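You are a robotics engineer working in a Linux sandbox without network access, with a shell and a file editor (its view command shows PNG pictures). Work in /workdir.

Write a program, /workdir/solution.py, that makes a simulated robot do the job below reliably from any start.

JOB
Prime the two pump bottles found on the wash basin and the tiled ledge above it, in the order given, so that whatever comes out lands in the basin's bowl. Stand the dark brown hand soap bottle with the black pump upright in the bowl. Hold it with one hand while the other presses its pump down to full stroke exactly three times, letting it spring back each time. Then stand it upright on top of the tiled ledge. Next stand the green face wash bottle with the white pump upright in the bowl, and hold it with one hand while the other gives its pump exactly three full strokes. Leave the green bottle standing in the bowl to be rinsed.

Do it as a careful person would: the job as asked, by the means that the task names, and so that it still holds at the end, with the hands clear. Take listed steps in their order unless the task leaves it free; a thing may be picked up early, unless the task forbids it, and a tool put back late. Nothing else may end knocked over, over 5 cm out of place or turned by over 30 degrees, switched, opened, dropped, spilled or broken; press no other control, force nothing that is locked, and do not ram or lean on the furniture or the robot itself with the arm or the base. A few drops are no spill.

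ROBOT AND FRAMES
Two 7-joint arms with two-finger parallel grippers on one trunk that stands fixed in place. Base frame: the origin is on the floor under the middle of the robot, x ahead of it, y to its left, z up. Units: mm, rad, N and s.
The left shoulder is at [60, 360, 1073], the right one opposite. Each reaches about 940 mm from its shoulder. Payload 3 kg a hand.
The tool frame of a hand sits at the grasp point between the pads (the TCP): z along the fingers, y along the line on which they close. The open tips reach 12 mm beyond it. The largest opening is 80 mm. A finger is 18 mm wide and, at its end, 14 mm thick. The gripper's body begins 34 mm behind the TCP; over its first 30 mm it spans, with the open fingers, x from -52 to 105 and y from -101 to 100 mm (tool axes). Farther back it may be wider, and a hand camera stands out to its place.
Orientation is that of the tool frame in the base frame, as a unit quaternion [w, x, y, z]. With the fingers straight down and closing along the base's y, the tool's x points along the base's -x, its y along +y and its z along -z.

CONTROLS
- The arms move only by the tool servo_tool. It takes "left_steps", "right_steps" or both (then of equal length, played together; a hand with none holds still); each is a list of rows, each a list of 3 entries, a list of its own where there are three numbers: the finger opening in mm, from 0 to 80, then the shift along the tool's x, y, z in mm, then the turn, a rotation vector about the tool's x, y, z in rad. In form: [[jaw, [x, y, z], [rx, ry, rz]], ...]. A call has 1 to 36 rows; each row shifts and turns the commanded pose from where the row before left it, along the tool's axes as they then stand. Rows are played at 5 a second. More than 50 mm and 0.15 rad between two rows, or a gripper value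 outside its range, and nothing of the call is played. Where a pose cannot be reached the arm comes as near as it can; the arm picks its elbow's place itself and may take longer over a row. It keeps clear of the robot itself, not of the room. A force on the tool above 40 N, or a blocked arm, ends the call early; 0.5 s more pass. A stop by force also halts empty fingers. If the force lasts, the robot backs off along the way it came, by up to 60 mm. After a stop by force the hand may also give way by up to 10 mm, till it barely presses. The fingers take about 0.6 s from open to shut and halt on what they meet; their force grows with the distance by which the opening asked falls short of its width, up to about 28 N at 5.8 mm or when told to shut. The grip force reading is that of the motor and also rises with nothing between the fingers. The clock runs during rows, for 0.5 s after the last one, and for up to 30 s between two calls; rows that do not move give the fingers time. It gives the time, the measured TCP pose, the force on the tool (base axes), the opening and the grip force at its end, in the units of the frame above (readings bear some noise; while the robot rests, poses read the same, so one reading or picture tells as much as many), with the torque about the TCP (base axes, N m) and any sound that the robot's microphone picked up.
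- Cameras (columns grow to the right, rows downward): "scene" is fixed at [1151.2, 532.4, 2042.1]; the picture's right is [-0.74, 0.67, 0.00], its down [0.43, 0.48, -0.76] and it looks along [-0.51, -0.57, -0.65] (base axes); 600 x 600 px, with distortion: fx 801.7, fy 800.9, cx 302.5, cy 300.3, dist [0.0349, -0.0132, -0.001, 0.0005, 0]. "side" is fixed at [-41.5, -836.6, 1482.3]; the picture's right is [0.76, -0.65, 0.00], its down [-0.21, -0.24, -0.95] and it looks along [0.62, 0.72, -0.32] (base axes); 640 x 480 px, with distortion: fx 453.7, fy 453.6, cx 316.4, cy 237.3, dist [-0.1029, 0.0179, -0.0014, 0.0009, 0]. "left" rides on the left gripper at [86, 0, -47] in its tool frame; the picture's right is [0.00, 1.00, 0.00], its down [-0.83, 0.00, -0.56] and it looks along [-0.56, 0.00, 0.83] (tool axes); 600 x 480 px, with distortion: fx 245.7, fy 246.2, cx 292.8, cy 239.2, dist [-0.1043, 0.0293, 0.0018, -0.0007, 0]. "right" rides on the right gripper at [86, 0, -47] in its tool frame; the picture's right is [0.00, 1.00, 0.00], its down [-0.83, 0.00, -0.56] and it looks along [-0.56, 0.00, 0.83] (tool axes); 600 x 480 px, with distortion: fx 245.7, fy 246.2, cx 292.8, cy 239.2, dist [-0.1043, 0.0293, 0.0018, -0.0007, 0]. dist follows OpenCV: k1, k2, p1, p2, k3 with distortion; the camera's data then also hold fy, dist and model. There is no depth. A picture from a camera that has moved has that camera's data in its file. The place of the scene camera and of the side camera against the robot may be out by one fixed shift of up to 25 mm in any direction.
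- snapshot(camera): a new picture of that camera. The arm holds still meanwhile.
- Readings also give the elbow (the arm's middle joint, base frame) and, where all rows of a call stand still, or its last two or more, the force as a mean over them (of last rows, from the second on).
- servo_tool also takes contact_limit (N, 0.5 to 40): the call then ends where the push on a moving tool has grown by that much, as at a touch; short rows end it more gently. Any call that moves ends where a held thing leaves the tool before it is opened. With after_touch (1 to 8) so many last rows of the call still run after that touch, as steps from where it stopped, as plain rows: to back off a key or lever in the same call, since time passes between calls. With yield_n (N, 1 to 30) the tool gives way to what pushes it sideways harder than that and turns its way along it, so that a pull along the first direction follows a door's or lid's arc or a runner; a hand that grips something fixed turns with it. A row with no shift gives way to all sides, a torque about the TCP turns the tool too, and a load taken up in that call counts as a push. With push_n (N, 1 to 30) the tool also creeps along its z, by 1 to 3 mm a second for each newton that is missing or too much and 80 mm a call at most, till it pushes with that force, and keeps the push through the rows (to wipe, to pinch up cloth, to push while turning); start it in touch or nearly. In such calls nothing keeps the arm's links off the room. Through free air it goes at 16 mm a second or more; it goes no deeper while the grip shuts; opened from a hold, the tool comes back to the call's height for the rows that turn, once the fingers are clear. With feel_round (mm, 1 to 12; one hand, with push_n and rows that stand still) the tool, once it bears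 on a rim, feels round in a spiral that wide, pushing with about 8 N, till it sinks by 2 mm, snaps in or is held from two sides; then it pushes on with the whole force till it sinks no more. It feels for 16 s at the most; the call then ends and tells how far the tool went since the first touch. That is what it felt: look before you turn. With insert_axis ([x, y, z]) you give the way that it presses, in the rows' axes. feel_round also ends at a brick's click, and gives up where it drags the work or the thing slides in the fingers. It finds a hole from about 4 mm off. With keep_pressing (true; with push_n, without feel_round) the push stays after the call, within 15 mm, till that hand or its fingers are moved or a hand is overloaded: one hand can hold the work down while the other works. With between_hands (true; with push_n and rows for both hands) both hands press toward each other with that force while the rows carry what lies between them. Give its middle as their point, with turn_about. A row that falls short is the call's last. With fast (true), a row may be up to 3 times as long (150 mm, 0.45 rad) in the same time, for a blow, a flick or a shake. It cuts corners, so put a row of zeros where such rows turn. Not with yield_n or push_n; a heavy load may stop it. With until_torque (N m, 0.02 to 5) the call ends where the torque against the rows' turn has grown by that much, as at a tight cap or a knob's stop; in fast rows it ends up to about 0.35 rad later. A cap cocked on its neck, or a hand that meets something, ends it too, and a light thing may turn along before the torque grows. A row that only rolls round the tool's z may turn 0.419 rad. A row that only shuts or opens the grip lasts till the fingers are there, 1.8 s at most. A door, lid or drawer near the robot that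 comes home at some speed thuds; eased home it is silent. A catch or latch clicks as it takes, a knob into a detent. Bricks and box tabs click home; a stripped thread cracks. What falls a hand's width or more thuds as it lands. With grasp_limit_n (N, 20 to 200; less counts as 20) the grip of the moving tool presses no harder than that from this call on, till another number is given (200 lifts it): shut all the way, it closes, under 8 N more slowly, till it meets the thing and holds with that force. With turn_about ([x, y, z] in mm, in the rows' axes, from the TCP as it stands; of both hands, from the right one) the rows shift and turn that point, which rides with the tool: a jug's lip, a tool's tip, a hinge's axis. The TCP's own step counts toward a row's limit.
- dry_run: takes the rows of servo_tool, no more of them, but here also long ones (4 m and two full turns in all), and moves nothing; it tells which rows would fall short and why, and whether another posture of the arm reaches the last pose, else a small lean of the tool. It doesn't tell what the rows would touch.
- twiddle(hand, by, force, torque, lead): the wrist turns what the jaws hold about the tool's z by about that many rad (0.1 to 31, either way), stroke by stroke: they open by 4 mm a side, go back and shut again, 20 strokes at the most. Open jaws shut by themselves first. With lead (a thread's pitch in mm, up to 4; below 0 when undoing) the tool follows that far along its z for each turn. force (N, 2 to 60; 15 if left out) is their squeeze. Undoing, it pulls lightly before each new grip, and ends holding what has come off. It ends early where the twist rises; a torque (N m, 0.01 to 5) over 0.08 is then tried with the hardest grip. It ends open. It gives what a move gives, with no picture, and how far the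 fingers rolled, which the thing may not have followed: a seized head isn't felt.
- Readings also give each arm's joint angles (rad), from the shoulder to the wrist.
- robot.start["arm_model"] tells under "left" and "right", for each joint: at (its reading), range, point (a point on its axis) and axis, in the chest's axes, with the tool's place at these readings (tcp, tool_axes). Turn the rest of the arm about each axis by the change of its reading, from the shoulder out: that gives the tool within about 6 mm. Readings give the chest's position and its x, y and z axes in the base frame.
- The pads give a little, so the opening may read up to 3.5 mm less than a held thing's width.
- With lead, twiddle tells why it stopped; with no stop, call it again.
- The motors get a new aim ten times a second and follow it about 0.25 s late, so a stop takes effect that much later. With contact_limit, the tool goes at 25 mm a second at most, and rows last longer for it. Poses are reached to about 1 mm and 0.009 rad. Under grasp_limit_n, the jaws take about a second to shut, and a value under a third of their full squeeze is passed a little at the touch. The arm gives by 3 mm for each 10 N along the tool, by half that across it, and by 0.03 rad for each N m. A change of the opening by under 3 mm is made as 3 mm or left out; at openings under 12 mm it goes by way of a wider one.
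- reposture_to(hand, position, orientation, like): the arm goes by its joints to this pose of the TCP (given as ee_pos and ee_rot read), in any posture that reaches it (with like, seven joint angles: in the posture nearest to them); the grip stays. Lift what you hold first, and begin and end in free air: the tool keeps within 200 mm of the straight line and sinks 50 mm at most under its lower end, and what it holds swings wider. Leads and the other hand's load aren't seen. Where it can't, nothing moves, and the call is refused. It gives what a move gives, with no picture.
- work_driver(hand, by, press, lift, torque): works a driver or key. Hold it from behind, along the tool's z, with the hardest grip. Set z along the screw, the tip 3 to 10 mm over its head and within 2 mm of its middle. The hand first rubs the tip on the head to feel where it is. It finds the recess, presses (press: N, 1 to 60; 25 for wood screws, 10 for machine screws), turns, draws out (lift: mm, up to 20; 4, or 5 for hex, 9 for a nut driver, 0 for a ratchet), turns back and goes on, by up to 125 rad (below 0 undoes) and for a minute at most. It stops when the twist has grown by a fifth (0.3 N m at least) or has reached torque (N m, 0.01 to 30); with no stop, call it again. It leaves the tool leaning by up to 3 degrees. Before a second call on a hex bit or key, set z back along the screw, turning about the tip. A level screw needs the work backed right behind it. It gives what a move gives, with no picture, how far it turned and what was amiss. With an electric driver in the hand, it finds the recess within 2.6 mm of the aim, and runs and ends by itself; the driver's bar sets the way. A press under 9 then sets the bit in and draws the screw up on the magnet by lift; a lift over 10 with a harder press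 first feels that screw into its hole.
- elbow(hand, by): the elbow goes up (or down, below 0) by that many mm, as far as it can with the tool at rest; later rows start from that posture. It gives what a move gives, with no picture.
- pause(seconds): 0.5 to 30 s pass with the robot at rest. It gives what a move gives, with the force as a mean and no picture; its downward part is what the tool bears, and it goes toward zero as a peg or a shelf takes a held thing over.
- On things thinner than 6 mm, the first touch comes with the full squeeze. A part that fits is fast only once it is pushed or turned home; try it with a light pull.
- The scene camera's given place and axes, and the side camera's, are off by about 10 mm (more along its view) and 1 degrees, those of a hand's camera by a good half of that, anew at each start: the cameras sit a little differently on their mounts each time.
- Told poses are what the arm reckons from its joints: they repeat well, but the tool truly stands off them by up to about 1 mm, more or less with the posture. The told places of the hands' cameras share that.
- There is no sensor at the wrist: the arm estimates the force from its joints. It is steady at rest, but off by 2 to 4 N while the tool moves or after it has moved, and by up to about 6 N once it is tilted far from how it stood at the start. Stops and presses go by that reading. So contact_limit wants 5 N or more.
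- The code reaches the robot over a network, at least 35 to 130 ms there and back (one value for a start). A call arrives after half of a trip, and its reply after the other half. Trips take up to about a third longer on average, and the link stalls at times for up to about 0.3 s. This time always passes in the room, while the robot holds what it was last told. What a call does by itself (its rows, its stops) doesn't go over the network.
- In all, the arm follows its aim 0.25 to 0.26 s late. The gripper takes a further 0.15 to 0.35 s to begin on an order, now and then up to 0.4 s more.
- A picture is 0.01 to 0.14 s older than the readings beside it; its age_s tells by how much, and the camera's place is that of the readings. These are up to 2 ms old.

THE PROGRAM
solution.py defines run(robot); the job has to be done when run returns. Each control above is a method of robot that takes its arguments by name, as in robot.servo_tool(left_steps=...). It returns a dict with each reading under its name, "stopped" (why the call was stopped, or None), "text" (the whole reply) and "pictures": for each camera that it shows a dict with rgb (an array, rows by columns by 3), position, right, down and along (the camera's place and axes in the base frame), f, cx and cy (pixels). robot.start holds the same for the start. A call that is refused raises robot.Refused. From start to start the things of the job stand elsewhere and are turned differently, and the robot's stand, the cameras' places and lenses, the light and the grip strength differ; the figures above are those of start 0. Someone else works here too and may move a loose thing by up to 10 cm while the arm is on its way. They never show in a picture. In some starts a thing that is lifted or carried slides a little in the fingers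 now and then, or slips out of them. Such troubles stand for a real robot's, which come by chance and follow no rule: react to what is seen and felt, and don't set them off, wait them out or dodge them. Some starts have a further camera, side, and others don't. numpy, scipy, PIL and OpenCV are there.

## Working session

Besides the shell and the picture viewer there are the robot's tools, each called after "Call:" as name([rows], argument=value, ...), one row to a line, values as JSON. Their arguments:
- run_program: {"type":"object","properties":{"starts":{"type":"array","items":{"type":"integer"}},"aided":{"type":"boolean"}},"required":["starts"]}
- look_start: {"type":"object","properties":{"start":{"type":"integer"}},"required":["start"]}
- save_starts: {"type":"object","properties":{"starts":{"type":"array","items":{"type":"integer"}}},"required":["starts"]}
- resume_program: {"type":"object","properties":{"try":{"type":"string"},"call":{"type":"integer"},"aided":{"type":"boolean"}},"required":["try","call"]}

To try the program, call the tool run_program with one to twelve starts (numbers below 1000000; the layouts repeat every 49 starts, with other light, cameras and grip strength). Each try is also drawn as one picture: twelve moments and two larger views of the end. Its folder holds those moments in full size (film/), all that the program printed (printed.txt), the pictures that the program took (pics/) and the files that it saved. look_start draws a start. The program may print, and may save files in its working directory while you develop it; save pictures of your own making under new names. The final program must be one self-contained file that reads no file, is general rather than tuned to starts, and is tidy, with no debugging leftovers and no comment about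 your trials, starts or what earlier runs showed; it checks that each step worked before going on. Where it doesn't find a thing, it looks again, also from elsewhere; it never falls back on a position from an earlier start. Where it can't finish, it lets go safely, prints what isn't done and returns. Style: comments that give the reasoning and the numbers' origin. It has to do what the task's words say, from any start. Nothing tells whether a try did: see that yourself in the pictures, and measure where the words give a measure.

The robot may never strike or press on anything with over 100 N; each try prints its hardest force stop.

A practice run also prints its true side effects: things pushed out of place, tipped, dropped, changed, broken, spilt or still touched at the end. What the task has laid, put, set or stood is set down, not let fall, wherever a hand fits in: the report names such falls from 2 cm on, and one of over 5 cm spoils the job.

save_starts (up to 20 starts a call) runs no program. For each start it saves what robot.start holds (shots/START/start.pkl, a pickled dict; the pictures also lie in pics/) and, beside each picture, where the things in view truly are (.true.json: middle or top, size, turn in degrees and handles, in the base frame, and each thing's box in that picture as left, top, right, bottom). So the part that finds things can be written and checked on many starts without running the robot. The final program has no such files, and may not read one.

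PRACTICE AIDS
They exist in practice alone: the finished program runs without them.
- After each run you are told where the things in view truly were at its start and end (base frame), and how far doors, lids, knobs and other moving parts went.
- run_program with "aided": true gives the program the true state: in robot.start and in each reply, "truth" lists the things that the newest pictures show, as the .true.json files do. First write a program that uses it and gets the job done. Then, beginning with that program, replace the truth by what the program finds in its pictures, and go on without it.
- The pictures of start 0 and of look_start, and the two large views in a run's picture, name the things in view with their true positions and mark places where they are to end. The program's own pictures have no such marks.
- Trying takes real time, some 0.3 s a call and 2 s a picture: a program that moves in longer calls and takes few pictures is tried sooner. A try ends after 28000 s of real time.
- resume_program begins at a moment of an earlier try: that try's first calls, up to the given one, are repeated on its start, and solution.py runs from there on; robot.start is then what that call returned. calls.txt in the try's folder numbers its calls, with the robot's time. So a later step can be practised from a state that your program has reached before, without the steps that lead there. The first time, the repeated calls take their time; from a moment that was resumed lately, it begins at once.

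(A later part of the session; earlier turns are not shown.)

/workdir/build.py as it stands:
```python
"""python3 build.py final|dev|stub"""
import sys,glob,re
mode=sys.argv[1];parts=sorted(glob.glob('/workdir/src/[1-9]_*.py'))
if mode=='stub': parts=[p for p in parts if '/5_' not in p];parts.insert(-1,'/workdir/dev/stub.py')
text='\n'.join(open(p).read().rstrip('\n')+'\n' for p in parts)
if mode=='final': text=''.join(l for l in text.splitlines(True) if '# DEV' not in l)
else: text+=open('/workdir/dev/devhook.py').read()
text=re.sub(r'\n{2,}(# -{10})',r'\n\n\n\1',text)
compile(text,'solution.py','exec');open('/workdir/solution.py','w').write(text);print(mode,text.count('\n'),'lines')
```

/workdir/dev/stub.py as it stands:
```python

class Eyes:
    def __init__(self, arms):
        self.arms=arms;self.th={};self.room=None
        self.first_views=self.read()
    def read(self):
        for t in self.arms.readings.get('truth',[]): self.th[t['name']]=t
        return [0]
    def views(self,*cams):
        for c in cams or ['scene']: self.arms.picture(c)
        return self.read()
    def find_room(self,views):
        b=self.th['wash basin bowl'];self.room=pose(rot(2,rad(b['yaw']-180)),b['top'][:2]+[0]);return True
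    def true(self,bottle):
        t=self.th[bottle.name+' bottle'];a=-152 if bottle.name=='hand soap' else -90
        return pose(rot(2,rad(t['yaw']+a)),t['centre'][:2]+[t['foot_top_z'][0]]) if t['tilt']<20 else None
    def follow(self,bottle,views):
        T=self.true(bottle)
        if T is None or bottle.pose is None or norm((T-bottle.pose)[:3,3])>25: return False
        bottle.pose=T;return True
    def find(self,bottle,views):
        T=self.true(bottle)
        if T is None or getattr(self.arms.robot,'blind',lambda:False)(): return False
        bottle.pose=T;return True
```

```bash
cd /workdir && cat src/3_plan.py src/4_arms.py
```

```text
# ----------------------------------------------------------------- planning
# Every move is a chain of straight lines made by servo_tool, whose joints follow() foresees;
# reposture_to is not used, since it picks its way itself and doesn't see the room.  A visit
# goes from the parking place to a "stage" in free air, on to a stand-off and straight to its
# target.  Many ways are drawn at random, and ranked by a merit that is mainly clearance in mm.

PAD_MIDDLE = 3.0        # the pads reach from 6 mm behind the TCP to 12 mm beyond it
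STAND_OFF = 85.0        # from here the hand's camera sees the whole bottle before the grip
LEAST_GAP = 3.0         # about the error of a place found from near by
FREE_AIR = 30.0         # least clearance on the way between parking place and stage
SLIDE = 20.0            # a collar that slides out of the pads goes this far till the pump's head catches
LIFT = 40.0             # a bottle is lifted this high first, and lowered by touch from this height
# An idle arm is folded back over its own shoulder, fingers down, the wrist's joints in mid-range.
PARKED = np.array([0, -0.9, 0, 1.9, 0, 2.14, -0.8])

Grips = namedtuple("Grips", "tool jaw width bearing merit")
Visits = namedtuple("Visits", "index way track jaw merit")
Transfer = namedtuple("Transfer", "hand visit tool width carry away merit")
Priming = namedtuple("Priming", "hand hold press bearing merit")


def aimed(bearing, tilt, roll):
    """Tool axes with level jaws, pointing along bearing and tilt below the level.

    With roll 0 the hand's camera is underneath, with roll pi it is on top.
    """
    return rot(2, bearing) @ rot(1, np.pi / 2 + tilt) @ rot(2, roll)


def collar_grips(bottle, bearing, tilt, roll):
    """Tool poses, in the bottle frame, with the pads just above the collar's middle and clear of the shoulder."""
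    low, high, _ = bottle.collar
    return backed(pose(aimed(bearing, tilt, roll), ((low + high) / 2 + 2.5) * UP), PAD_MIDDLE)


def subset(table, which):
    return type(table)(*(column[which] for column in table))


def grips_on(bottle):
    """Ways to take the bottle, as tool poses in the bottle frame, that touch nothing else of it.

    The collar is best: it is round and slim, and the bottle hangs upright from it.  Where the
    nozzle is in the way of that, the body is taken, an oval one across its flat sides.
    """
    (long, short), (low, high, neck) = bottle.half_axes, bottle.collar
    around, middle = rad(np.arange(0, 360, 10)), (low + high) / 2
    flat = around if long == short else bottle.long_axis + rad([-8, 0, 8, 172, 180, 188])
    kinds = [  # bearings, height of the pads, how far they stay short of the axis, opening, width, merit
        (around, middle + 2.5, 0, 58, 2 * neck, 6), (around, middle + 2.5, 0, 38, 2 * neck, 0),
        (flat, bottle.shoulder - 8, 3, 80, 2 * short, 0)]
    parts = []
    for bearings, height, short_by, jaw, width, merit in kinds:
        bearing, tilt, roll = combos(bearings, rad(np.arange(0, 51, 10)), [0, np.pi])
        tool = backed(pose(aimed(bearing, tilt, roll), height * UP), PAD_MIDDLE + short_by)
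        gap = np.minimum.reduce(
            [ball_gap(moved(backed(tool, mm), hand_balls(jaw)), bottle.balls) for mm in (0, 12, 24, 36)]
            + [ball_gap(moved(tool, hand_balls(width)), bottle.pump_balls)])
        same = np.ones(len(tool))
        kind = Grips(tool, jaw * same, width * same, bearing, merit + 1.5 * np.minimum(gap, 8) - 4 * tilt)
        parts.append(subset(kind, gap > LEAST_GAP))
    return Grips(*map(np.concatenate, zip(*parts)))


def by_jaw(measure, T, jaws):
    """measure(poses, jaw) for poses that each have an opening of their own."""
    gaps = np.empty(len(T))
    for jaw in np.unique(jaws):
        gaps[jaws == jaw] = measure(T[jaws == jaw], jaw)
    return gaps


def best_of_each(group, merit, count):
    """Indices of the count highest merits within each group."""
    order = np.lexsort((-merit, group))
    rank = np.arange(len(order)) - np.searchsorted(group[order], group[order])
    return order[rank < count]


def posture_merit(arm_gap, room):
    return np.minimum(arm_gap, 45) / 4 + 20 * np.minimum(room, 0.55)


class Planner:
    """Plans in a room of known pose, from the arms' joints as they stand."""

    TRAVEL = (4,) * 6       # steps checked on each leg of the way to a stage,
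    INWARD = (4, 5)         # and from there to the stand-off and to the target

    def __init__(self, room, joints, rng):
        self.room, self.joints, self.rng = room, joints, rng
        self.empty = Obstacles(room)

    def among(self, bottles):
        return self.empty.plus(*(moved(b.pose, b.balls) for b in bottles if b.pose is not None))

    def around(self, hand, bottles):
        """Obstacles for a hand: the room, these bottles and the other arm."""
        return self.among(bottles).plus(robot_balls(OTHER[hand], self.joints(OTHER[hand]), 80)[0])

    def stages(self, T):
        """A pose in free air near each T: higher, and farther from the wall."""
        away = self.rng.uniform((-90, -30, 30), (-10, 30, 110), (len(T), 3))
        return shifted(T, away @ self.room[:3, :3].T)

    def travels(self, hand, guides, bend=0.35):
        """Ways that take the tool where it would go if the joints went to the guides on bent lines.

        The arm will end in another posture than its guide, but its wrist turns the right way round.
        """
        start, share = self.joints(hand), np.linspace(0, 1, len(self.TRAVEL) + 1)[1:, None, None]
        bends = self.rng.normal(0, bend, guides.shape) * self.rng.uniform(0, 2, (len(guides), 1))
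        return [frames(hand, q)[:, 8] for q in start + share * (guides - start) + np.sin(np.pi * share) * bends]

    def guides(self, hand, T, count):
        """Up to count postures for each pose T, the nearer to the present one the likelier."""
        Q, index = postures(hand, T, self.rng, samples=10)
        keep = best_of_each(index, self.rng.uniform(0, 2, len(Q)) - norm(Q - self.joints(hand), axis=1), count)
        return Q[keep], index[keep]

    @staticmethod
    def along(measure, track):
        return measure(track.reshape(-1, *track.shape[2:])).reshape(track.shape[:2])

    def homeward(self, hand, obstacles):
        """A clear way to the parking place or, failing that, a part of the way there; else None."""
        start = self.joints(hand)
        for part in (1, 0.5, 0.2):
            guides = start + part * (PARKED - start) + self.rng.normal(0, 0.3, (700, 7)) * (part < 1)
            way = self.travels(hand, guides, bend=0.5 * part)
            track, room = follow(hand, start, way, self.TRAVEL)
            off = norm(track[:, -1] - PARKED, axis=1)
            able = np.nonzero(room > min(JOINT_ROOM, joint_room(start) - 0.02))[0]
            able = able[np.argsort(off[able])[:300]]
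            if not len(able):
                continue
            gaps = self.along(lambda q: obstacles.whole_gap(hand, q, 80), track[able])
            # Out of a tight spot the clearance has to grow only step by step.
            spare = (gaps - np.minimum(gaps[:, :1] - 3 + 3 * np.arange(gaps.shape[1]), FREE_AIR))[:, 1:].min(1)
            merit = np.minimum(spare, 25) - 30 * off[able] + 20 * np.minimum(room[able], 0.55)
            best = np.argmax(np.where(spare > 0, merit, -np.inf))
            if spare[best] > 0:
                return [T[able[best]] for T in way]
        return None

    def arm_fits(self, hand, way, obstacles):
        """Whether the arm, from its joints as they stand, can follow the way and stays clear."""
        counts = [int(span(a, b) / 25) + 1 for a, b in zip([tool_pose(hand, self.joints(hand))] + way, way)]
        track, room = follow(hand, self.joints(hand), [T[None] for T in way], counts)
        return room[0] > 0.03 and obstacles.arm_gap(hand, track[0, 1:]).min() > 0

    def grip_fits(self, hand, T, jaw, bottles):
        """Whether the open hand stays clear on the last of its way in to the pose T."""
        return self.around(hand, bottles).hand_gap(np.array([backed(T, mm) for mm in (0, 12, 24, 36)]), jaw).min() > 0

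    def inner_gaps(self, hand, track, jaws, obstacles, target):
        """Least gaps of hand and arm along tracks (n, steps, 7) from a stage to a target.

        The target's own balls count only up to the stand-off: grips_on has seen to the rest.
        """
        n, steps = track.shape[:2]
        tools = frames(hand, track.reshape(-1, 7))[:, 8].reshape(n, steps, 4, 4)
        outer, with_target = self.INWARD[0] + 1, obstacles.plus(target)
        hand_gap = np.c_[
            self.along(lambda T: by_jaw(with_target.hand_gap, T, np.repeat(jaws, outer)), tools[:, :outer]),
            self.along(lambda T: by_jaw(obstacles.hand_gap, T, np.repeat(jaws, steps - outer)), tools[:, outer:])]
        return hand_gap.min(1), self.along(lambda q: with_target.arm_gap(hand, q), track).min(1)

    def visits(self, hand, T, near, jaws, obstacles, target, count, tries=1500):
        """Up to count ways to each of the poses T, by way of a stage and of near.

        Each has the index of its pose, its own poses (n, 8, 4, 4), its joints, opening and merit.
        """
        able = np.nonzero(np.minimum(by_jaw(obstacles.hand_gap, T, jaws),
                                     by_jaw(obstacles.hand_gap, near, jaws)) > LEAST_GAP)[0]
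        index = np.repeat(able, int(np.clip(tries / 3 / max(len(able), 1), 1, 6)))
        stages, with_target = self.stages(near[index]), obstacles.plus(target)
        staged = with_target.hand_gap(stages, 80) > FREE_AIR
        guides, which = self.guides(hand, stages[staged], 3)
        index = index[staged][which]
        way = self.travels(hand, guides) + [near[index], T[index]]
        track, room = follow(hand, self.joints(hand), way, self.TRAVEL + self.INWARD)
        way, at_stage = np.stack(way, 1), sum(self.TRAVEL)

        # The cheap tests come first.
        keep = np.nonzero(room > JOINT_ROOM)[0]
        gap = with_target.arm_gap(hand, track[keep, -1])
        keep, merit = keep[gap > LEAST_GAP], posture_merit(gap, room[keep])[gap > LEAST_GAP]
        keep = keep[best_of_each(index[keep], merit, 3 * count)]
        hand_gap, arm_gap = self.inner_gaps(hand, track[keep, at_stage:], jaws[index[keep]], obstacles, target)
        clear = np.minimum(hand_gap, arm_gap) > LEAST_GAP
        keep, merit = keep[clear], (2 * np.minimum(hand_gap, 14) + posture_merit(arm_gap, room[keep]))[clear]
        gap = self.along(lambda q: with_target.whole_gap(hand, q, 80), track[keep, 1:at_stage + 1]).min(1)
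        keep, merit = keep[gap > FREE_AIR], (merit + np.minimum(gap, 60) / 6)[gap > FREE_AIR]
        best = best_of_each(index[keep], merit, count)
        keep = keep[best]
        return Visits(index[keep], way[keep], track[keep], jaws[index[keep]], merit[best])

    def lookout(self, hand):
        """A way to some pose in front of the ledge from which the hand's camera overlooks the basin, or None.

        It keeps off the whole ledge and deck, since a bottle may stand anywhere there.
        """
        u, v, z = np.c_[combos([385], np.arange(-480, 400, 70), [1270]), combos([230], np.arange(-280, 281, 70), [960])]
        anywhere = moved(self.room, np.c_[u, v, z, np.full(len(u), 115)])
        v, bearing, tilt = self.rng.uniform((-200, -0.5, 0.1), (200, 0.5, 0.8), (30, 3)).T
        T = self.room @ pose(aimed(bearing, tilt, np.pi), np.outer(v, (0, 1, 0)) + (60, 0, 1330))
        visits = self.visits(hand, T, T, np.full(len(T), 80), self.around(hand, []), anywhere, 1)
        return subset(visits, 0) if len(visits.index) else None

    def primings(self, bottle, at, others, any_nozzle=False):
        """Ways to hold the bottle, standing at pose at, with one hand and press it with the other.

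        The nozzle has to point away from the holding hand, so that the squirt falls in the bowl.
        With any_nozzle, the bottle may still be turned to suit.  The best comes first.
        """
        bearing, tilt, roll = combos(rad(np.arange(0, 360, 20) if any_nozzle else np.arange(-80, 81, 10)),
                                     rad([10, 20, 30]), [0, np.pi])
        holds = at @ collar_grips(bottle, bearing, tilt, roll)
        aside = np.zeros(len(holds)) if any_nozzle else np.abs(bearing)
        # The shut fingertips press, upright or leaning; their lowest edge is rounded by 4 mm.
        turn, lean, roll = combos(rad(np.arange(0, 360, 30)), rad([90, 72, 55]), [0, np.pi])
        R = aimed(turn, lean, roll)
        edge = np.c_[-5 * np.sign(np.round(R[:, 2, 0], 3)), np.zeros(len(R)), np.full(len(R), 8)]
        presses = at @ pose(R, (bottle.top + 4 - bottle.STROKE) * UP - np.einsum("nij,nj->ni", R, edge))
        target, found = moved(at, bottle.body_balls if any_nozzle else bottle.balls), []
        tries = 500 if any_nozzle else 1500
        for hand in HANDS:
            other = OTHER[hand]
            hold = self.visits(hand, holds, backed(holds, STAND_OFF), np.full(len(holds), 58),
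                               self.around(hand, others), target, 2, tries)
            if not len(hold.index):
                continue
            press = self.visits(other, presses, shifted(presses, 60 * UP), np.zeros(len(presses)),
                                self.among(others), target, 3, tries)
            if not len(press.index):
                continue
            down, above = (robot_balls(other, press.track[:, step], 0) for step in (-1, -1 - self.INWARD[1]))
            for i, held in enumerate(robot_balls(hand, hold.track[:, -1], 2 * bottle.collar[2])):
                # The two pairs of fingers are near each other by design, and are left out.
                gap = np.minimum.reduce([ball_gap(down[:, :-16], held), ball_gap(down[:, -16:], held[:-16]),
                                         ball_gap(above, held)])
                merit = press.merit + 12 * lean[press.index] + 1.2 * np.minimum(gap, 28)
                for j in np.argsort(-np.where(gap > 12, merit, -np.inf))[:min(6, np.sum(gap > 12))]:
                    if ball_gap(robot_balls(other, press.track[j, :sum(self.TRAVEL) + 1], 0), held).min() > FREE_AIR:
                        h = hold.index[i]
                        found.append(Priming(hand, subset(hold, i), subset(press, j), heading(at) + bearing[h],
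                                             hold.merit[i] + merit[j] - 8 * tilt[h] - 5 * aside[h]))
                        break
        return sorted(found, key=lambda priming: -priming.merit)

    def bowl_places(self, bottle, others):
        """Bottle poses in the bowl from which it can be primed, and their merits.

        The spots lie beside the drain, and so far inside the flat floor (200 x 300 mm) that
        the nozzle's tip is over it whichever way it points.
        """
        places, merits, nozzles = [], [], rad(np.arange(0, 360, 10))
        for u, v in ((-40, 0), (-30, -55), (-30, 55), (10, -80), (10, 80)):
            at = self.room @ pose(p=(u, v, BOWL_Z))
            ways = self.primings(bottle, at, others, any_nozzle=True)
            if ways:
                aside = np.abs(wrap(nozzles[:, None] - [way.bearing for way in ways]))
                merit = np.where(aside < rad(55), [way.merit for way in ways] - 5 * aside, -np.inf).max(1)
                places.append(pose(rot(2, nozzles), at[:3, 3])[np.isfinite(merit)])
                merits.append(merit[np.isfinite(merit)])
        if not places:
            raise Setback("no way was found for both hands into the bowl")
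        return np.concatenate(places), np.concatenate(merits)

    def ledge_places(self, others):
        """Bottle poses on the ledge's free stretch, well in from its edge and away from other bottles."""
        u, v, nozzle = combos([345, 360], np.arange(-300, 241, 20), rad(np.arange(0, 360, 10)))
        places = self.room @ pose(rot(2, nozzle), np.c_[u, v, np.full(len(u), LEDGE_Z)])
        # Half a gripper, 100 mm, and a nozzle have to fit in beside the bottle that is taken next.
        apart = np.full(len(u), 200.0)
        for other in others:
            if other.pose is not None:
                apart = np.minimum(apart, norm(places[:, :3, 3] - other.pose[:3, 3], axis=1))
        return places[apart > 130], (apart - 200)[apart > 130] / 3

    def spare_places(self, bottle, others):
        """Bottle poses on the level where it stands, from which it can be taken with slanting fingers.

        Only such a grip reaches down into the bowl.  A bottle that is hemmed in, or whose nozzle is
        in the way of that, is first stood here; if the whole turn can't be had, a part of it helps.
        """
        level, nozzles = bottle.pose[2, 3], rad(np.arange(0, 360, 10))
        spots = (combos([345], [-240, -120, 0, 120, 240]) if level > DECK_Z + 50 else
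                 combos([215], [-230, -190, -150, 150]) if level > DECK_Z - 50 else combos([-30], [-80, 0, 80]))
        bearing, tilt, roll = combos(nozzles, rad([20, 30]), [0, np.pi])
        places, merits = [], []
        for u, v in zip(*spots):
            at = pose(p=apply(self.room, (u, v, level)))
            T, merit = at @ collar_grips(bottle, bearing, tilt, roll), np.full(len(nozzles), -100.0)
            for hand in HANDS:
                visits = self.visits(hand, T, backed(T, STAND_OFF), np.full(len(T), 58), self.around(hand, others),
                                     moved(at, bottle.body_balls), 1, 500)
                # The fingers pass a nozzle that is up to 90 degrees off their own direction.
                beyond = np.maximum(np.abs(wrap(nozzles[:, None] - bearing[visits.index])) - rad(90), 0)
                merit = np.maximum(merit, (visits.merit / 2 - 12 * (beyond > 0) - 30 * beyond).max(1, initial=-100))
            places.append(pose(rot(2, nozzles), at[:3, 3]))
            merits.append(merit)
        return np.concatenate(places), np.concatenate(merits)

    def carry_ways(self, start, end):
        """Random ways between bottle poses: lift, off the ledge or deck, over the place, down."""
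        n, rng, to_room = len(end), self.rng, inv(self.room)
        (u, v, z), b = (to_room @ start)[:3, 3], (to_room @ end)[:, :3, 3]
        # The lift leans away from the wall, but only towards the middle of the deck or ledge.
        lift = np.tile((u - np.clip(u - (360 if z > DECK_Z + 50 else 225), 0, 12), v, z + LIFT), (n, 1))
        over = b + np.outer(LIFT + np.where(b[:, 2] > DECK_Z + 50, 5, rng.uniform(5, 120, n)), UP)
        high, low = np.where(lift[:, 2:] > over[:, 2:], lift, over), np.where(lift[:, 2:] > over[:, 2:], over, lift)
        via = high + rng.uniform(0, 1, (n, 1)) * (low - high) * (1, 1, 0) + rng.uniform((-60, -50, 0), (0, 50, 30), (n, 3))
        via[:, 0] = np.minimum(via[:, 0], rng.uniform(80, 220, n))
        turn = wrap(heading(end) - heading(start))
        halfway = heading(start) + turn * rng.uniform(0, 1, n)
        return [pose(start[:3, :3], apply(self.room, lift)), pose(rot(2, halfway), apply(self.room, via)),
                pose(end[:, :3, :3], apply(self.room, over)), end]

    def transfer(self, bottle, places, place_merits, others, tries=3000):
        """The best way found to take the bottle and stand it at one of the places, or None."""
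        grips, best, place_merits = grips_on(bottle), None, place_merits - place_merits.max()
        T, target = bottle.pose @ grips.tool, moved(bottle.pose, bottle.balls)
        for hand in HANDS:
            obstacles = self.around(hand, others)
            visits = self.visits(hand, T, backed(T, STAND_OFF), grips.jaw, obstacles, target, 2, 2500)
            if not len(visits.index):
                continue
            # Pair grips with places at random, the better ones more often.
            g, merit = visits.index, visits.merit + grips.merit[visits.index]
            i, j = (self.rng.choice(len(m), 4 * tries, p=w / w.sum())
                    for m in (merit, place_merits) for w in [np.exp((m - m.max()) / 8)])
            end = places[j] @ grips.tool[g[i]]
            wrist = apply(end, [(0, 0, -207)])[:, 0] * (1, 1 if hand == "right" else -1, 1)
            turn = np.abs(wrap(heading(places[j]) - heading(bottle.pose)))
            keep = np.nonzero((norm(wrist - SHOULDER, axis=1) < 790) & (turn < 2.4))[0][:2 * tries]
            keep = keep[by_jaw(obstacles.hand_gap, end[keep], visits.jaw[i[keep]]) > 8][:tries]
            if not len(keep):
                continue
            i, j, turn = i[keep], j[keep], turn[keep]
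            tool, jaws = grips.tool[g[i]], visits.jaw[i]
            carry = [B @ tool for B in self.carry_ways(bottle.pose, places[j])]
            away = [backed(carry[-1], STAND_OFF), self.stages(backed(carry[-1], STAND_OFF))]
            steps = (2, 12, 12, 4)
            joints, room = follow(hand, visits.track[i, -1], carry + away, steps + self.INWARD[::-1])
            score = merit[i] + place_merits[j] + 20 * np.minimum(room, 0.55) - 3 * turn
            for k in [k for k in np.argsort(-score) if room[k] > JOINT_ROOM][:400]:
                # What the checks below add is at most 24 for the hand and load and 11 for the arm.
                if best is not None and score[k] + 35 < best.merit + 2:
                    break
                held, free = joints[k, :sum(steps) + 1], joints[k, sum(steps):]
                load = moved(inv(tool[k]), np.r_[bottle.balls, bottle.body_balls - (0, 0, SLIDE, 0)])
                tools = frames(hand, held)[:, 8]
                gap = min(obstacles.hand_gap(tools, grips.width[g[i[k]]]).min(),
                          obstacles.gap(moved(tools[steps[0]:-steps[-1]], load)).min())
                if gap < LEAST_GAP:
                    continue
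                placed = moved(places[j[k]], bottle.balls)
                hand_gap, arm_gap = self.inner_gaps(hand, free[None, ::-1], jaws[k:k + 1], obstacles, placed)
                gap, arm_gap = min(gap, hand_gap[0]), min(arm_gap[0], obstacles.arm_gap(hand, held, load).min())
                total = score[k] + 1.2 * min(gap, 20) + min(arm_gap, 45) / 4
                if (min(gap, arm_gap) > LEAST_GAP and (best is None or total > best.merit)
                        and obstacles.plus(placed).whole_gap(hand, free[-1], 80)[0] > FREE_AIR):
                    best = Transfer(hand, subset(visits, i[k]), tool[k], grips.width[g[i[k]]],
                                    [T[k] for T in carry], [T[k] for T in away], total)
        return best

# ------------------------------------------------------------------- moving

TRAVEL_STEP = 32.0      # mm to a row in free air: 160 mm and 0.64 rad a second


class Arms:
    """The robot's controls, and the readings that they gave last."""

    def __init__(self, robot):
        self.robot, self.readings = robot, dict(robot.start)
        self.jaw = {hand: 80.0 for hand in HANDS}

    def call(self, name, **arguments):
        try:
            reply = getattr(self.robot, name)(**arguments)
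        except self.robot.Refused as refusal:
            raise Setback(f"{name} was refused: {refusal}") from None
        self.readings.update(reply)
        return reply

    def joints(self, hand):
        return np.array(self.readings[hand + "_joint angles"], float)

    def tool(self, hand):
        w, x, y, z = self.readings[hand + "_ee_rot"]
        return pose(Rotation.from_quat([x, y, z, w]).as_matrix(), self.readings[hand + "_ee_pos"])

    def opening(self, hand):
        return self.readings[hand + "_opening"]

    def holds(self, hand):
        return self.jaw[hand] == 0 and self.opening(hand) > 3

    def lift_force(self, hand):
        """Upward force on the tool."""
        return self.readings[hand + "_wrist_force"][2]

    def picture(self, camera):
        return self.call("snapshot", camera=camera)["pictures"][camera]

    def play(self, hand, steps, **limits):
        """Play pose steps, each in the tool's own axes; returns why that was stopped, or None."""
        rows = [[self.jaw[hand], step[:3, 3].tolist(), Rotation.from_matrix(step[:3, :3]).as_rotvec().tolist()]
                for step in steps]
        for i in range(0, len(rows), 36):
            stopped = self.call("servo_tool", **{hand + "_steps": rows[i:i + 36]}, **limits)["stopped"]
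            if stopped:
                return stopped
        return None

    def set_jaw(self, hand, jaw):
        """The fingers need up to 0.75 s to begin and 0.6 s to move: six rows and the call's half second."""
        self.jaw[hand] = float(jaw)
        self.play(hand, [pose()] * 6)

    def try_glide(self, hand, way, step=20.0, **limits):
        """Go in straight lines through the poses, step mm (or step / 250 rad) to a row."""
        poses = [self.tool(hand)]
        for goal in way:
            poses += between(poses[-1], goal, int(span(poses[-1], goal) / step) + 1)
        return self.play(hand, [inv(a) @ b for a, b in zip(poses, poses[1:])], **limits)

    def glide(self, hand, way, step=20.0, **limits):
        """As try_glide, but the last pose has to be reached."""
        stopped = self.try_glide(hand, way, step, **limits)
        miss = norm(self.tool(hand)[:3, 3] - way[-1][:3, 3])
        if stopped or miss > 12:
            raise Setback(f"the {hand} hand stayed {miss:.0f} mm short: {stopped}")
```

```bash
cd /workdir && cat src/5_a_room.py src/5_b_bottles.py; cat dev/devhook.py
```

```text
# ------------------------------------------------- cameras, and finding the room

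class View:
    """One picture, its camera, and how the arms stood when it was taken."""

    def __init__(self, camera, picture, arms):
        self.camera = camera
        self.robot = np.concatenate([robot_balls(hand, arms.joints(hand), arms.opening(hand))[0] for hand in HANDS])
        self.own_marks = placed(arms.tool(camera), pad_marks(arms.opening(camera))) if camera in HANDS else MARKS[:0]
        u, _, vt = np.linalg.svd(np.c_[picture["right"], picture["down"], picture["along"]])
        self.told = self.pose = pose(u @ vt, picture["position"])
        self.focal = np.array([picture["f"], picture.get("fy", picture["f"])])
        self.centre = np.array([picture["cx"], picture["cy"]])
        self.dist = np.array(picture.get("dist", np.zeros(5)), float)
        # Most of a bathroom is white, so its brighter pixels set the white balance.
        rgb = cv2.GaussianBlur(picture["rgb"].astype("f4"), (0, 0), 0.7)
        some = rgb[::4, ::4].reshape(-1, 3)
        self.rgb = rgb / np.median(some[some.sum(1) >= np.median(some.sum(1))], 0)
        self.grey = self.rgb.mean(2)
        self.size = np.array(self.grey.shape[::-1])

    def correct(self, error):
        """error is the camera's shift (mm) and turn (rad) on its mount, in its own axes."""
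        self.pose = self.told @ pose(Rotation.from_rotvec(error[3:]).as_matrix(), error[:3])

    def pixels(self, points):
        """Where points fall in the picture; those behind the camera fall far outside."""
        P = (points - self.pose[:3, 3]) @ self.pose[:3, :3]
        depth = np.maximum(P[..., 2], 0.3 * norm(P, axis=-1))
        x, y, (k1, k2, p1, p2, k3) = P[..., 0] / depth, P[..., 1] / depth, self.dist
        r = np.minimum(x * x + y * y, 4)
        gain = 1 + r * (k1 + r * (k2 + r * k3)) + 1e3 * (P[..., 2] < 0)
        bent = np.stack([x * gain + 2 * p1 * x * y + p2 * (r + 2 * x * x),
                         y * gain + 2 * p2 * x * y + p1 * (r + 2 * y * y)], -1)
        return bent * self.focal + self.centre

    def shows(self, pixels):
        return np.all((pixels > 1) & (pixels < self.size - 2), -1)

    def sample(self, image, pixels):
        """The image's values at the pixels, and nan outside the picture."""
        values = map_coordinates(image, np.moveaxis(pixels[..., ::-1], -1, 0), order=1)
        return np.where(self.shows(pixels), values, np.nan)


def edge(start, end, dark_side, count):
    """Marks along a straight edge: rows of place, direction, and the way to its darker side."""
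    return np.stack(np.broadcast_arrays(np.linspace(start, end, count), unit(np.subtract(end, start)), dark_side), 1)


DRAIN_MARKS = np.stack([ring(31, 764, 12) + (*DRAIN, 0), np.cross(UP, ring(1, 0, 12)), -ring(1, 0, 12)], 1)
# Edges that stand out against what lies behind them, in the room frame.
MARKS = np.concatenate([
    DRAIN_MARKS,
    edge((-199, -270, 871), (-199, 270, 871), (-1, 0, 0), 16),      # the basin's front and sides
    edge((-170, 300, 872), (250, 300, 872), (0, 1, 0), 13),
    edge((-170, -300.8, 872), (250, -300.8, 872), (0, -1, 0), 13),
    edge((-260, 489, 863), (200, 489, 863), (0, -1, 0), 8),         # the counter's end and front
    edge((-282, 500, 846), (-282, 800, 846), (-1, 0, 0), 6),
    edge((454, -240, 1270), (454, 290, 1270), (0, 0, 1), 14)])      # the mirror frame's lower edge
# How far the cameras may be off: the task's figures, with the fixed cameras' 25 mm shift added in.
HAND_CAMERA_ERROR = np.array([3, 3, 6, 0.007, 0.007, 0.007])
FIXED_CAMERA_ERROR = np.array([18, 18, 25, 0.015, 0.015, 0.015])


def pad_marks(jaw):
    """The seams between the dark pads and the white fingers, in the tool frame."""
    y = jaw / 2
    pad = np.concatenate([edge((9.1, y + 8.9, -4), (9.1, y + 8.9, 7), (0, -1, 0), 4),
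                          edge((6, y + 7.9, -4.9), (-6, y + 7.9, -4.9), (0, -1, 0), 4)])
    return np.r_[pad, pad * (1, -1, 1)]


def placed(T, marks):
    return marks @ T[:3, :3].T + np.outer((1, 0, 0), T[:3, 3])


def contrast(view, poses, marks, width=16):
    """For the marks at each pose, by how much they are darker on their dark side; no one mark counts much."""
    light, dark = (view.sample(view.grey, view.pixels(apply(poses, marks[:, 0] + mm * marks[:, 2]))) for mm in (-width, width))
    return np.nansum(np.clip(light - dark, -0.2, 0.35), -1)


def rough_room(views):
    """Try every place within reach as the drain, then every turn of the room about the best ones."""
    x, y = combos(np.arange(150, 900, 10), np.arange(-750, 751, 10))
    drains, to_middle = np.c_[x, y, 0 * x], pose(p=(*-DRAIN, 0))
    best = np.argsort(-sum(contrast(view, pose(p=drains) @ to_middle, DRAIN_MARKS) for view in views))[:400]
    which, turn = combos(best, rad(np.arange(-90, 91, 3)))
    rooms = pose(rot(2, turn), drains[which]) @ to_middle
    return rooms[np.argmax(sum(contrast(view, rooms, MARKS) for view in views))]


def rough_shift(views, room):
    """The shift of the views' camera on its mount that best fits the pads or, without any, the room."""
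    on_hand = views[0].camera in HANDS
    step, width = (1.0, 1.2) if on_hand else (7.0, 10)
    shifts = step * np.stack(combos(np.arange(-12, 13), np.arange(-12, 13), np.arange(-18, 19, 2)), 1)
    return shifts[np.argmax(sum(
        contrast(view, pose(p=(view.pose[:3, 3] - apply(view.told, shifts))),
                 view.own_marks if on_hand else placed(room, MARKS), width) for view in views) - norm(shifts, axis=1) / step / 40)]


def match_marks(view, marks, reach):
    """Look across each mark, up to reach pixels, for the sharpest step from light to dark.

    Returns the pixels found, nan where there is none, and the edges' normals in the picture.
    """
    place, along, dark = (view.pixels(marks[:, 0] + offset) for offset in (0, marks[:, 1], marks[:, 2]))
    along = unit(along - place + 1e-9)
    normal = along[:, ::-1] * (1, -1)
    normal *= np.sign(((dark - place) * normal).sum(1, keepdims=True))
    steps = np.arange(-reach - 1, reach + 1.1, 0.2)
    profile = sum(view.sample(view.grey, (place + side * along)[:, None] + steps[:, None] * normal[:, None])
                  for side in (-1.5, 0, 1.5)) / 3
    steps = steps[5:-5]
    drop = np.nan_to_num(profile[:, :-10] - profile[:, 10:]) * (1 - 0.3 * (steps / reach) ** 2)
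    step = np.where(drop.max(1) > 0.05, steps[drop.argmax(1)], np.nan)
    return place + step[:, None] * normal, normal


def fit_room(views, room):
    """Fit the room's pose and every camera's error to the marks, narrowing the search round by round.

    The pads tie a hand's camera to its tool; the room's known heights then give the camera's tilt.
    Returns the room, the errors by camera, and for each view which of its marks agree.
    """
    cameras = sorted({view.camera for view in views})
    scale = np.array([HAND_CAMERA_ERROR if camera in HANDS else FIXED_CAMERA_ERROR for camera in cameras])

    def unpack(x):
        errors = dict(zip(cameras, x[3:].reshape(-1, 6) * scale))
        for view in views:
            view.correct(errors[view.camera])
        at = room @ pose(rot(2, x[2] / 30), (10 * x[0], 10 * x[1], 0))
        return at, errors, [np.r_[placed(at, MARKS), view.own_marks] for view in views]

    def misses(x):
        return [((view.pixels(marks[:, 0]) - seen) * normal).sum(1)
                for view, marks, (seen, normal) in zip(views, unpack(x)[2], matches)]

    def residuals(x):
        """Marks that caught another edge count less and less (Cauchy's loss); the errors are held near 0."""
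        miss, soft = np.nan_to_num(np.concatenate(misses(x))), 0.3 * reach
        return np.r_[np.sign(miss) * soft * np.sqrt(np.log1p((miss / soft) ** 2)), x[3:]]

    x = np.zeros(3 + scale.size)
    unpack(x)
    for i, camera in enumerate(cameras):
        x[3 + 6 * i:6 + 6 * i] = rough_shift([view for view in views if view.camera == camera], room) / scale[i, :3]
    for reach in (9, 6, 4, 2.5, 2.5):
        matches = [match_marks(view, marks, reach) for view, marks in zip(views, unpack(x)[2])]
        x = least_squares(residuals, x, max_nfev=12).x
    fit_room.last = misses(x), matches  # DEV
    return *unpack(x)[:2], [np.abs(miss) < 1.2 for miss in misses(x)]

# ------------------------------------------------------- finding the bottles
# A bottle is told by its colour.  Every place where one can stand is tried roughly; at the
# best ones its outline is drawn over each view, and moved and turned till it fits.

def darkness(rgb):
    """1 on the soap bottle, which is at most 0.3 as bright as the white around it, and 0 on that white."""
    return np.clip((0.68 - rgb.mean(-1)) / 0.32, 0, 1)


def greenness(rgb):
    """1 on the face wash bottle, whose green tops its red and blue by a quarter, and 0 on what is grey."""
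    red, green, blue = np.moveaxis(rgb, -1, 0)
    return np.clip(((green - np.maximum(red, blue)) / (green + 0.05) - 0.02) / 0.1, 0, 1)


def turned(*rings):
    """Points round a convex part, from (z, radius) or (z, long, short) rings."""
    return np.concatenate([ring(1, z, 24) * (radii[0], radii[-1], 1) for z, *radii in rings])


def spout(*stations):
    """A bent nozzle as convex pieces, from (x, z, radius) stations."""
    balls = [r * np.r_[np.eye(3), -np.eye(3)] + (x, 0, z) for x, z, r in stations]
    return [np.r_[a, b] for a, b in zip(balls, balls[1:])]


def sticker(radius, first, last, low, high):
    """The lower and upper edge of a label on a round body, between two bearings in degrees."""
    a = rad(np.linspace(first, last, 40))
    return np.array([np.c_[radius * np.cos(a), radius * np.sin(a), np.full(40, z)] for z in (low, high)])


# The pump has the body's colour (1) or hasn't (0); labels never have it.
Looks = namedtuple("Looks", "colour body pump pump_colour labels")
LOOKS = {
    "hand soap": Looks(
        darkness, turned((0, 32.7, 23.1), (98, 32.7, 23.1), (105, 30.3, 22), (112, 23, 18.3), (118, 13.5)) @ rot(2, rad(28)),
        [turned((118, 13.7), (137.5, 13.7)), turned((137, 7.5), (145, 7.5)), turned((145, 3.5), (155, 3.5)),
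         turned((150, 4), (162.7, 12.9), (164.7, 11)), *spout((10, 161.8, 4.3), (33, 160.8, 3.4), (39, 157.3, 3.2))],
        1, []),
    "face wash": Looks(
        greenness, turned((0, 31.2), (90, 31.2), (97, 29.5), (105.5, 24), (113.5, 15)),
        [turned((113.5, 14.3), (129, 14.3)), turned((129, 4), (146, 4)), turned((146, 6), (151, 13), (158, 13)),
         *spout((10, 155, 4), (36, 152, 3))],
        0, [sticker(31.2, -60, 60, 11, 79), sticker(31.2, 92, 152, 20, 43)])}


def in_sight(view, room, points):
    """Whether the view shows the points (n, 3): nothing of the robot about them, no fitting well before them."""
    eye = view.pose[:3, 3]
    reach, rays = norm(points - eye, axis=1, keepdims=True), unit(points - eye)
    centres, radii = view.robot[:, :3] - eye, view.robot[:, 3] + 3.5     # the balls miss the gripper's corners
    depth = rays @ centres.T
    robot = ((centres ** 2).sum(1) - depth ** 2 < radii ** 2) & (depth > radii) & (depth < reach + 60)
    rays = (rays @ room[:3, :3] + 1e-9)[:, None]
    middle = (FITTINGS[:, :3] - apply(inv(room), eye)) / rays
    half = (FITTINGS[:, 3:6] + FITTINGS[:, 6:] * (1, 1, 0)) / np.abs(rays)
    enter, leave = (middle - half).max(2), (middle + half).min(2)
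    fitting = (0 < enter) & (enter < np.minimum(leave, reach - 45))
    return view.shows(view.pixels(points)) & ~robot.any(1) & ~fitting.any(1)


def square_to(sight):
    """The directions to the right and downward for lines of sight, such that the vertical stays upright."""
    right = unit(np.cross(sight, UP) + 1e-9)
    return right, np.cross(unit(sight), right)


def standing_places(room):
    """Places 8 mm apart at which a bottle can stand in the bowl, on the deck or on the ledge."""
    areas = [((-88, 97), (-144, 145), BOWL_Z), ((176, 273), (-280, 281), DECK_Z), ((304, 465), (-480, 385), LEDGE_Z)]
    return apply(room, np.concatenate(
        [np.stack(combos(np.arange(*u, 8), np.arange(*v, 8), [z]), 1) for u, v, z in areas]))


def rough_scores(view, room, bottle, places):
    """By how much the bottle's colour is stronger where its body would be than on both sides of that."""
    (long, short), total = bottle.half_axes, 0
    offsets = np.array([-long - 16, -0.7 * short, 0, 0.7 * short, long + 16])[:, None, None]
    for z in (25, 55, 85, 100):
        axis = places + z * UP
        pixels = view.pixels(axis + offsets * square_to(axis - view.pose[:3, 3])[0]).astype("f4")
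        rgb = cv2.remap(view.rgb, pixels, None, cv2.INTER_LINEAR, borderMode=cv2.BORDER_REPLICATE)
        colour = LOOKS[bottle.name].colour(rgb / rgb.mean(2).max(0).clip(0.3, 1)[:, None])
        total += in_sight(view, room, axis) * (colour[1:4].mean(0) - colour[[0, 4]].mean(0)) / 4
    return total


TURNS = rad(np.arange(0, 360, 5))


class Patch:
    """The part of a view round a bottle pose T, redrawn without distortion, square to the line of sight."""

    SIZE, STEP = 160, 1.5       # pixels, and mm to a pixel

    def __init__(self, view, room, bottle, T):
        self.looks, self.T, self.camera, self.eye = LOOKS[bottle.name], T, view.camera, view.pose[:3, 3]
        middle = T[:3, 3] + bottle.top / 2 * UP
        self.range, (right, down) = norm(middle - self.eye), square_to(middle - self.eye)
        self.axes = np.c_[right, down, unit(middle - self.eye)]
        offsets = (np.arange(self.SIZE) - self.SIZE / 2) * self.STEP
        points = middle + offsets[:, None, None] * down + offsets[:, None] * right
        shown = in_sight(view, room, points[2::4, 2::4].reshape(-1, 3)).reshape(self.SIZE // 4, -1)
        rgb = cv2.remap(view.rgb, view.pixels(points).astype("f4"), None, cv2.INTER_LINEAR)
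        self.shown = cv2.erode(np.kron(shown, np.ones((4, 4))).astype("f4"), np.ones((3, 3)))
        self.colour = self.looks.colour(rgb / np.percentile(rgb.mean(2)[self.shown >= self.shown.max()], 70).clip(0.3))
        self.grain = max(self.range / view.focal[0] / self.STEP, 0.5)       # the size of the camera's pixels
        # After fit_room a hand's camera aims true to 0.004 rad and a fixed one to 0.008; sizes hold to 3 %.
        error = self.range * np.array([0.004, 0.004, 0.03] if view.camera in HANDS else [0.008, 0.008, 0.05])
        self.weight = (self.axes / error)[:2] @ (self.axes / error)[:2].T

    def corners(self, T, points):
        """Where points of the bottle at T fall, in thirds of a pixel with four binary places, as OpenCV draws."""
        P = (apply(T, points) - self.eye) @ self.axes
        return np.int32(16 * (3 * (P[:, :2] / np.maximum(P[:, 2:], 10) * self.range / self.STEP + self.SIZE / 2) + 1))

    def drawn(self, T):
        """The colour that the patch would have if the bottle stood at the pose T."""
        image, looks, eye = np.zeros((3 * self.SIZE,) * 2, np.uint8), self.looks, apply(inv(T), self.eye)
        body = [(cv2.convexHull(self.corners(T, looks.body)), 1)]
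        for label in looks.labels:
            facing = ((eye - label[0]) * label[0])[:, :2].sum(1) > 0
            if facing.any():
                body.append((self.corners(T, np.r_[label[0, facing], label[1, facing][::-1]]), 0))
        pump = [(cv2.convexHull(self.corners(T, part)), looks.pump_colour) for part in looks.pump]
        for outline, value in body + pump if eye[2] > looks.body[-1, 2] else pump + body:
            cv2.fillPoly(image, [outline], 255 * value, shift=4)
        return cv2.GaussianBlur(cv2.blur(image, (3, 3))[1::3, 1::3].astype("f4") / 255, (0, 0), self.grain)

    def gain(self, shift=(0, 0), turn=0):
        """By how much the bottle, shifted and turned from T, lessens the squared misfit; and the most that it could."""
        drawn = self.drawn(shifted(self.T, (*shift, 0)) @ pose(rot(2, turn)))
        shown = drawn * self.shown / self.grain
        return np.array([np.vdot(shown, 2 * self.colour - drawn), np.vdot(shown, drawn)])

    def best_shift(self, turn):
        return minimize(lambda shift: -self.gain(shift, turn)[0], (0, 0), method="Nelder-Mead",
                        options=dict(initial_simplex=5 * np.eye(3, 2), xatol=0.3, fatol=np.inf)).x

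    def gains(self):
        """The gain for each of the TURNS; the best shift changes little within an eighth of a turn."""
        shifts = [self.best_shift(turn) for turn in TURNS[::9]]
        return np.array([self.gain(shifts[round(i / 9) % 8], turn)[0] for i, turn in enumerate(TURNS)])


class Eyes:
    """Takes the pictures, and keeps the room's pose and the cameras' errors."""

    AGREES = 0.66       # share of a drawn bottle that has to agree; highlights and print cost up to a quarter
    ENOUGH = 500        # how much of it has to be in sight: the farthest view of a whole bottle gives about 1200

    def __init__(self, arms):
        self.arms, self.room = arms, None
        self.first_views = [View(camera, picture, arms) for camera, picture in arms.readings["pictures"].items()]
        self.errors = {view.camera: np.zeros(6) for view in self.first_views}

    def views(self, *cameras):
        """New views from these cameras, or from all."""
        views = [View(camera, self.arms.picture(camera), self.arms) for camera in cameras or self.errors]
        for view in views:
            view.correct(self.errors[view.camera])
        return views

    def find_room(self, views):
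        """Fit the room and the cameras; it counts as found if the hands' cameras agree on 30 of its marks."""
        room, errors, agree = fit_room(views, rough_room([view for view in views if view.camera in HANDS]))
        found = sum(marks[:len(MARKS)].sum() for view, marks in zip(views, agree) if view.camera in HANDS) >= 30
        print('  room', [(v.camera[:2], int(o[:len(MARKS)].sum()), int(o[len(MARKS):].sum())) for v, o in zip(views, agree)])  # DEV
        if found:
            self.room, self.errors = room, errors
        return found

    def patches(self, bottle, views, T):
        patches = [Patch(view, self.room, bottle, T) for view in views]
        return [patch for patch in patches if patch.gain()[1] > self.ENOUGH]

    def fit(self, bottle, views, T, doubts, error):
        """Fit the bottle to each view near T, whose place is good to error mm.

        Returns whether most views agree, and then takes their common pose as the bottle's;
        None if no view shows the place.  Not every view shows the nozzle or a label, so the
        doubts that earlier views have raised against each of the TURNS from T are added in.
        """
        patches, agreeing = self.patches(bottle, views, T), []
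        self.last = []  # DEV
        for patch in patches:
            gains = patch.gains()
            turn = TURNS[np.argmax(gains)]
            shift = patch.best_shift(turn)
            gain, most = patch.gain(shift, turn)
            self.last.append('%.0f:q%.2f/%.0f,%.0f,%.0f' % (patch.range, gain / (most + 1e-9), most, norm(shift @ patch.axes[:2, :2]), np.degrees(wrap(turn))))  # DEV
            if gain > self.AGREES * max(most, self.ENOUGH) and norm(shift @ patch.axes[:2, :2]) < 25:
                agreeing.append(patch)
                doubts = doubts - gains
        if 2 * len(agreeing) < max(len(patches), 1):
            return False if patches else None
        best = np.argmin(doubts)
        shift = np.linalg.solve(sum(patch.weight for patch in agreeing) + np.eye(2) / error ** 2,
                                sum(patch.weight @ patch.best_shift(TURNS[best]) for patch in agreeing))
        bottle.pose = shifted(T, (*shift, 0)) @ pose(rot(2, TURNS[best]))
        bottle.seen_by = [patch.camera for patch in agreeing]
        # The cap lets one clear sight of the nozzle from near by overrule all earlier views.
        bottle.doubts = np.minimum(np.roll(doubts - doubts[best], -best), 200)
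        return True

    def follow(self, bottle, views):
        """Look for the bottle where it was."""
        return bottle.pose is not None and self.fit(bottle, views, bottle.pose, bottle.doubts, error=4)

    def find(self, bottle, views):
        """Look for the bottle where it was, then at the three likeliest of all places."""
        if self.follow(bottle, views):
            return True
        places = standing_places(self.room)
        scores = sum(rough_scores(view, self.room, bottle, places) for view in views)
        for _ in range(3):
            place = places[np.argmax(scores)]
            if scores.max() > 0.5 and self.fit(bottle, views, pose(p=place), np.zeros(len(TURNS)), error=20):
                return True
            scores[norm(places - place, axis=1) < 50] = 0
        return False

import pickle as _pickle, time as _time, traceback as _tb
np.set_printoptions(precision=1, suppress=True, linewidth=200)
_LOG = []
def DESC(room,T):
    T=inv(room)@T;z=T[:3,2];return '(%.0f,%.0f,%.0f b%.0f t%.0f %s)'%(*T[:3,3],np.degrees(np.arctan2(z[1],z[0])),np.degrees(np.arcsin(-np.clip(z[2],-1,1))),'top' if T[2,0]>0 else 'und')
_call0, _run0 = Arms.call, run
def _call(self, name, **k):
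    q0 = {h: self.joints(h) for h in HANDS}
    try:
        r = _call0(self, name, **k)
    except Setback as e:
        print('  REFUSED', len(_LOG), str(e)[:200]); raise
    _LOG.append((name, k, dict(r)))
    return r
Arms.call = _call
def run(robot):
    try: _run0(robot)
    except Exception: _tb.print_exc(); print(_tb.format_exc()[-900:])
    finally:
        print('calls', len(_LOG), 'cpu %.0f' % _time.process_time())
        _pickle.dump((robot.start, _LOG), open('log.pkl', 'wb'))
```

```bash
cd /workdir && python3 build.py dev && pgrep -af fake
```

```text
dev 1566 lines
```

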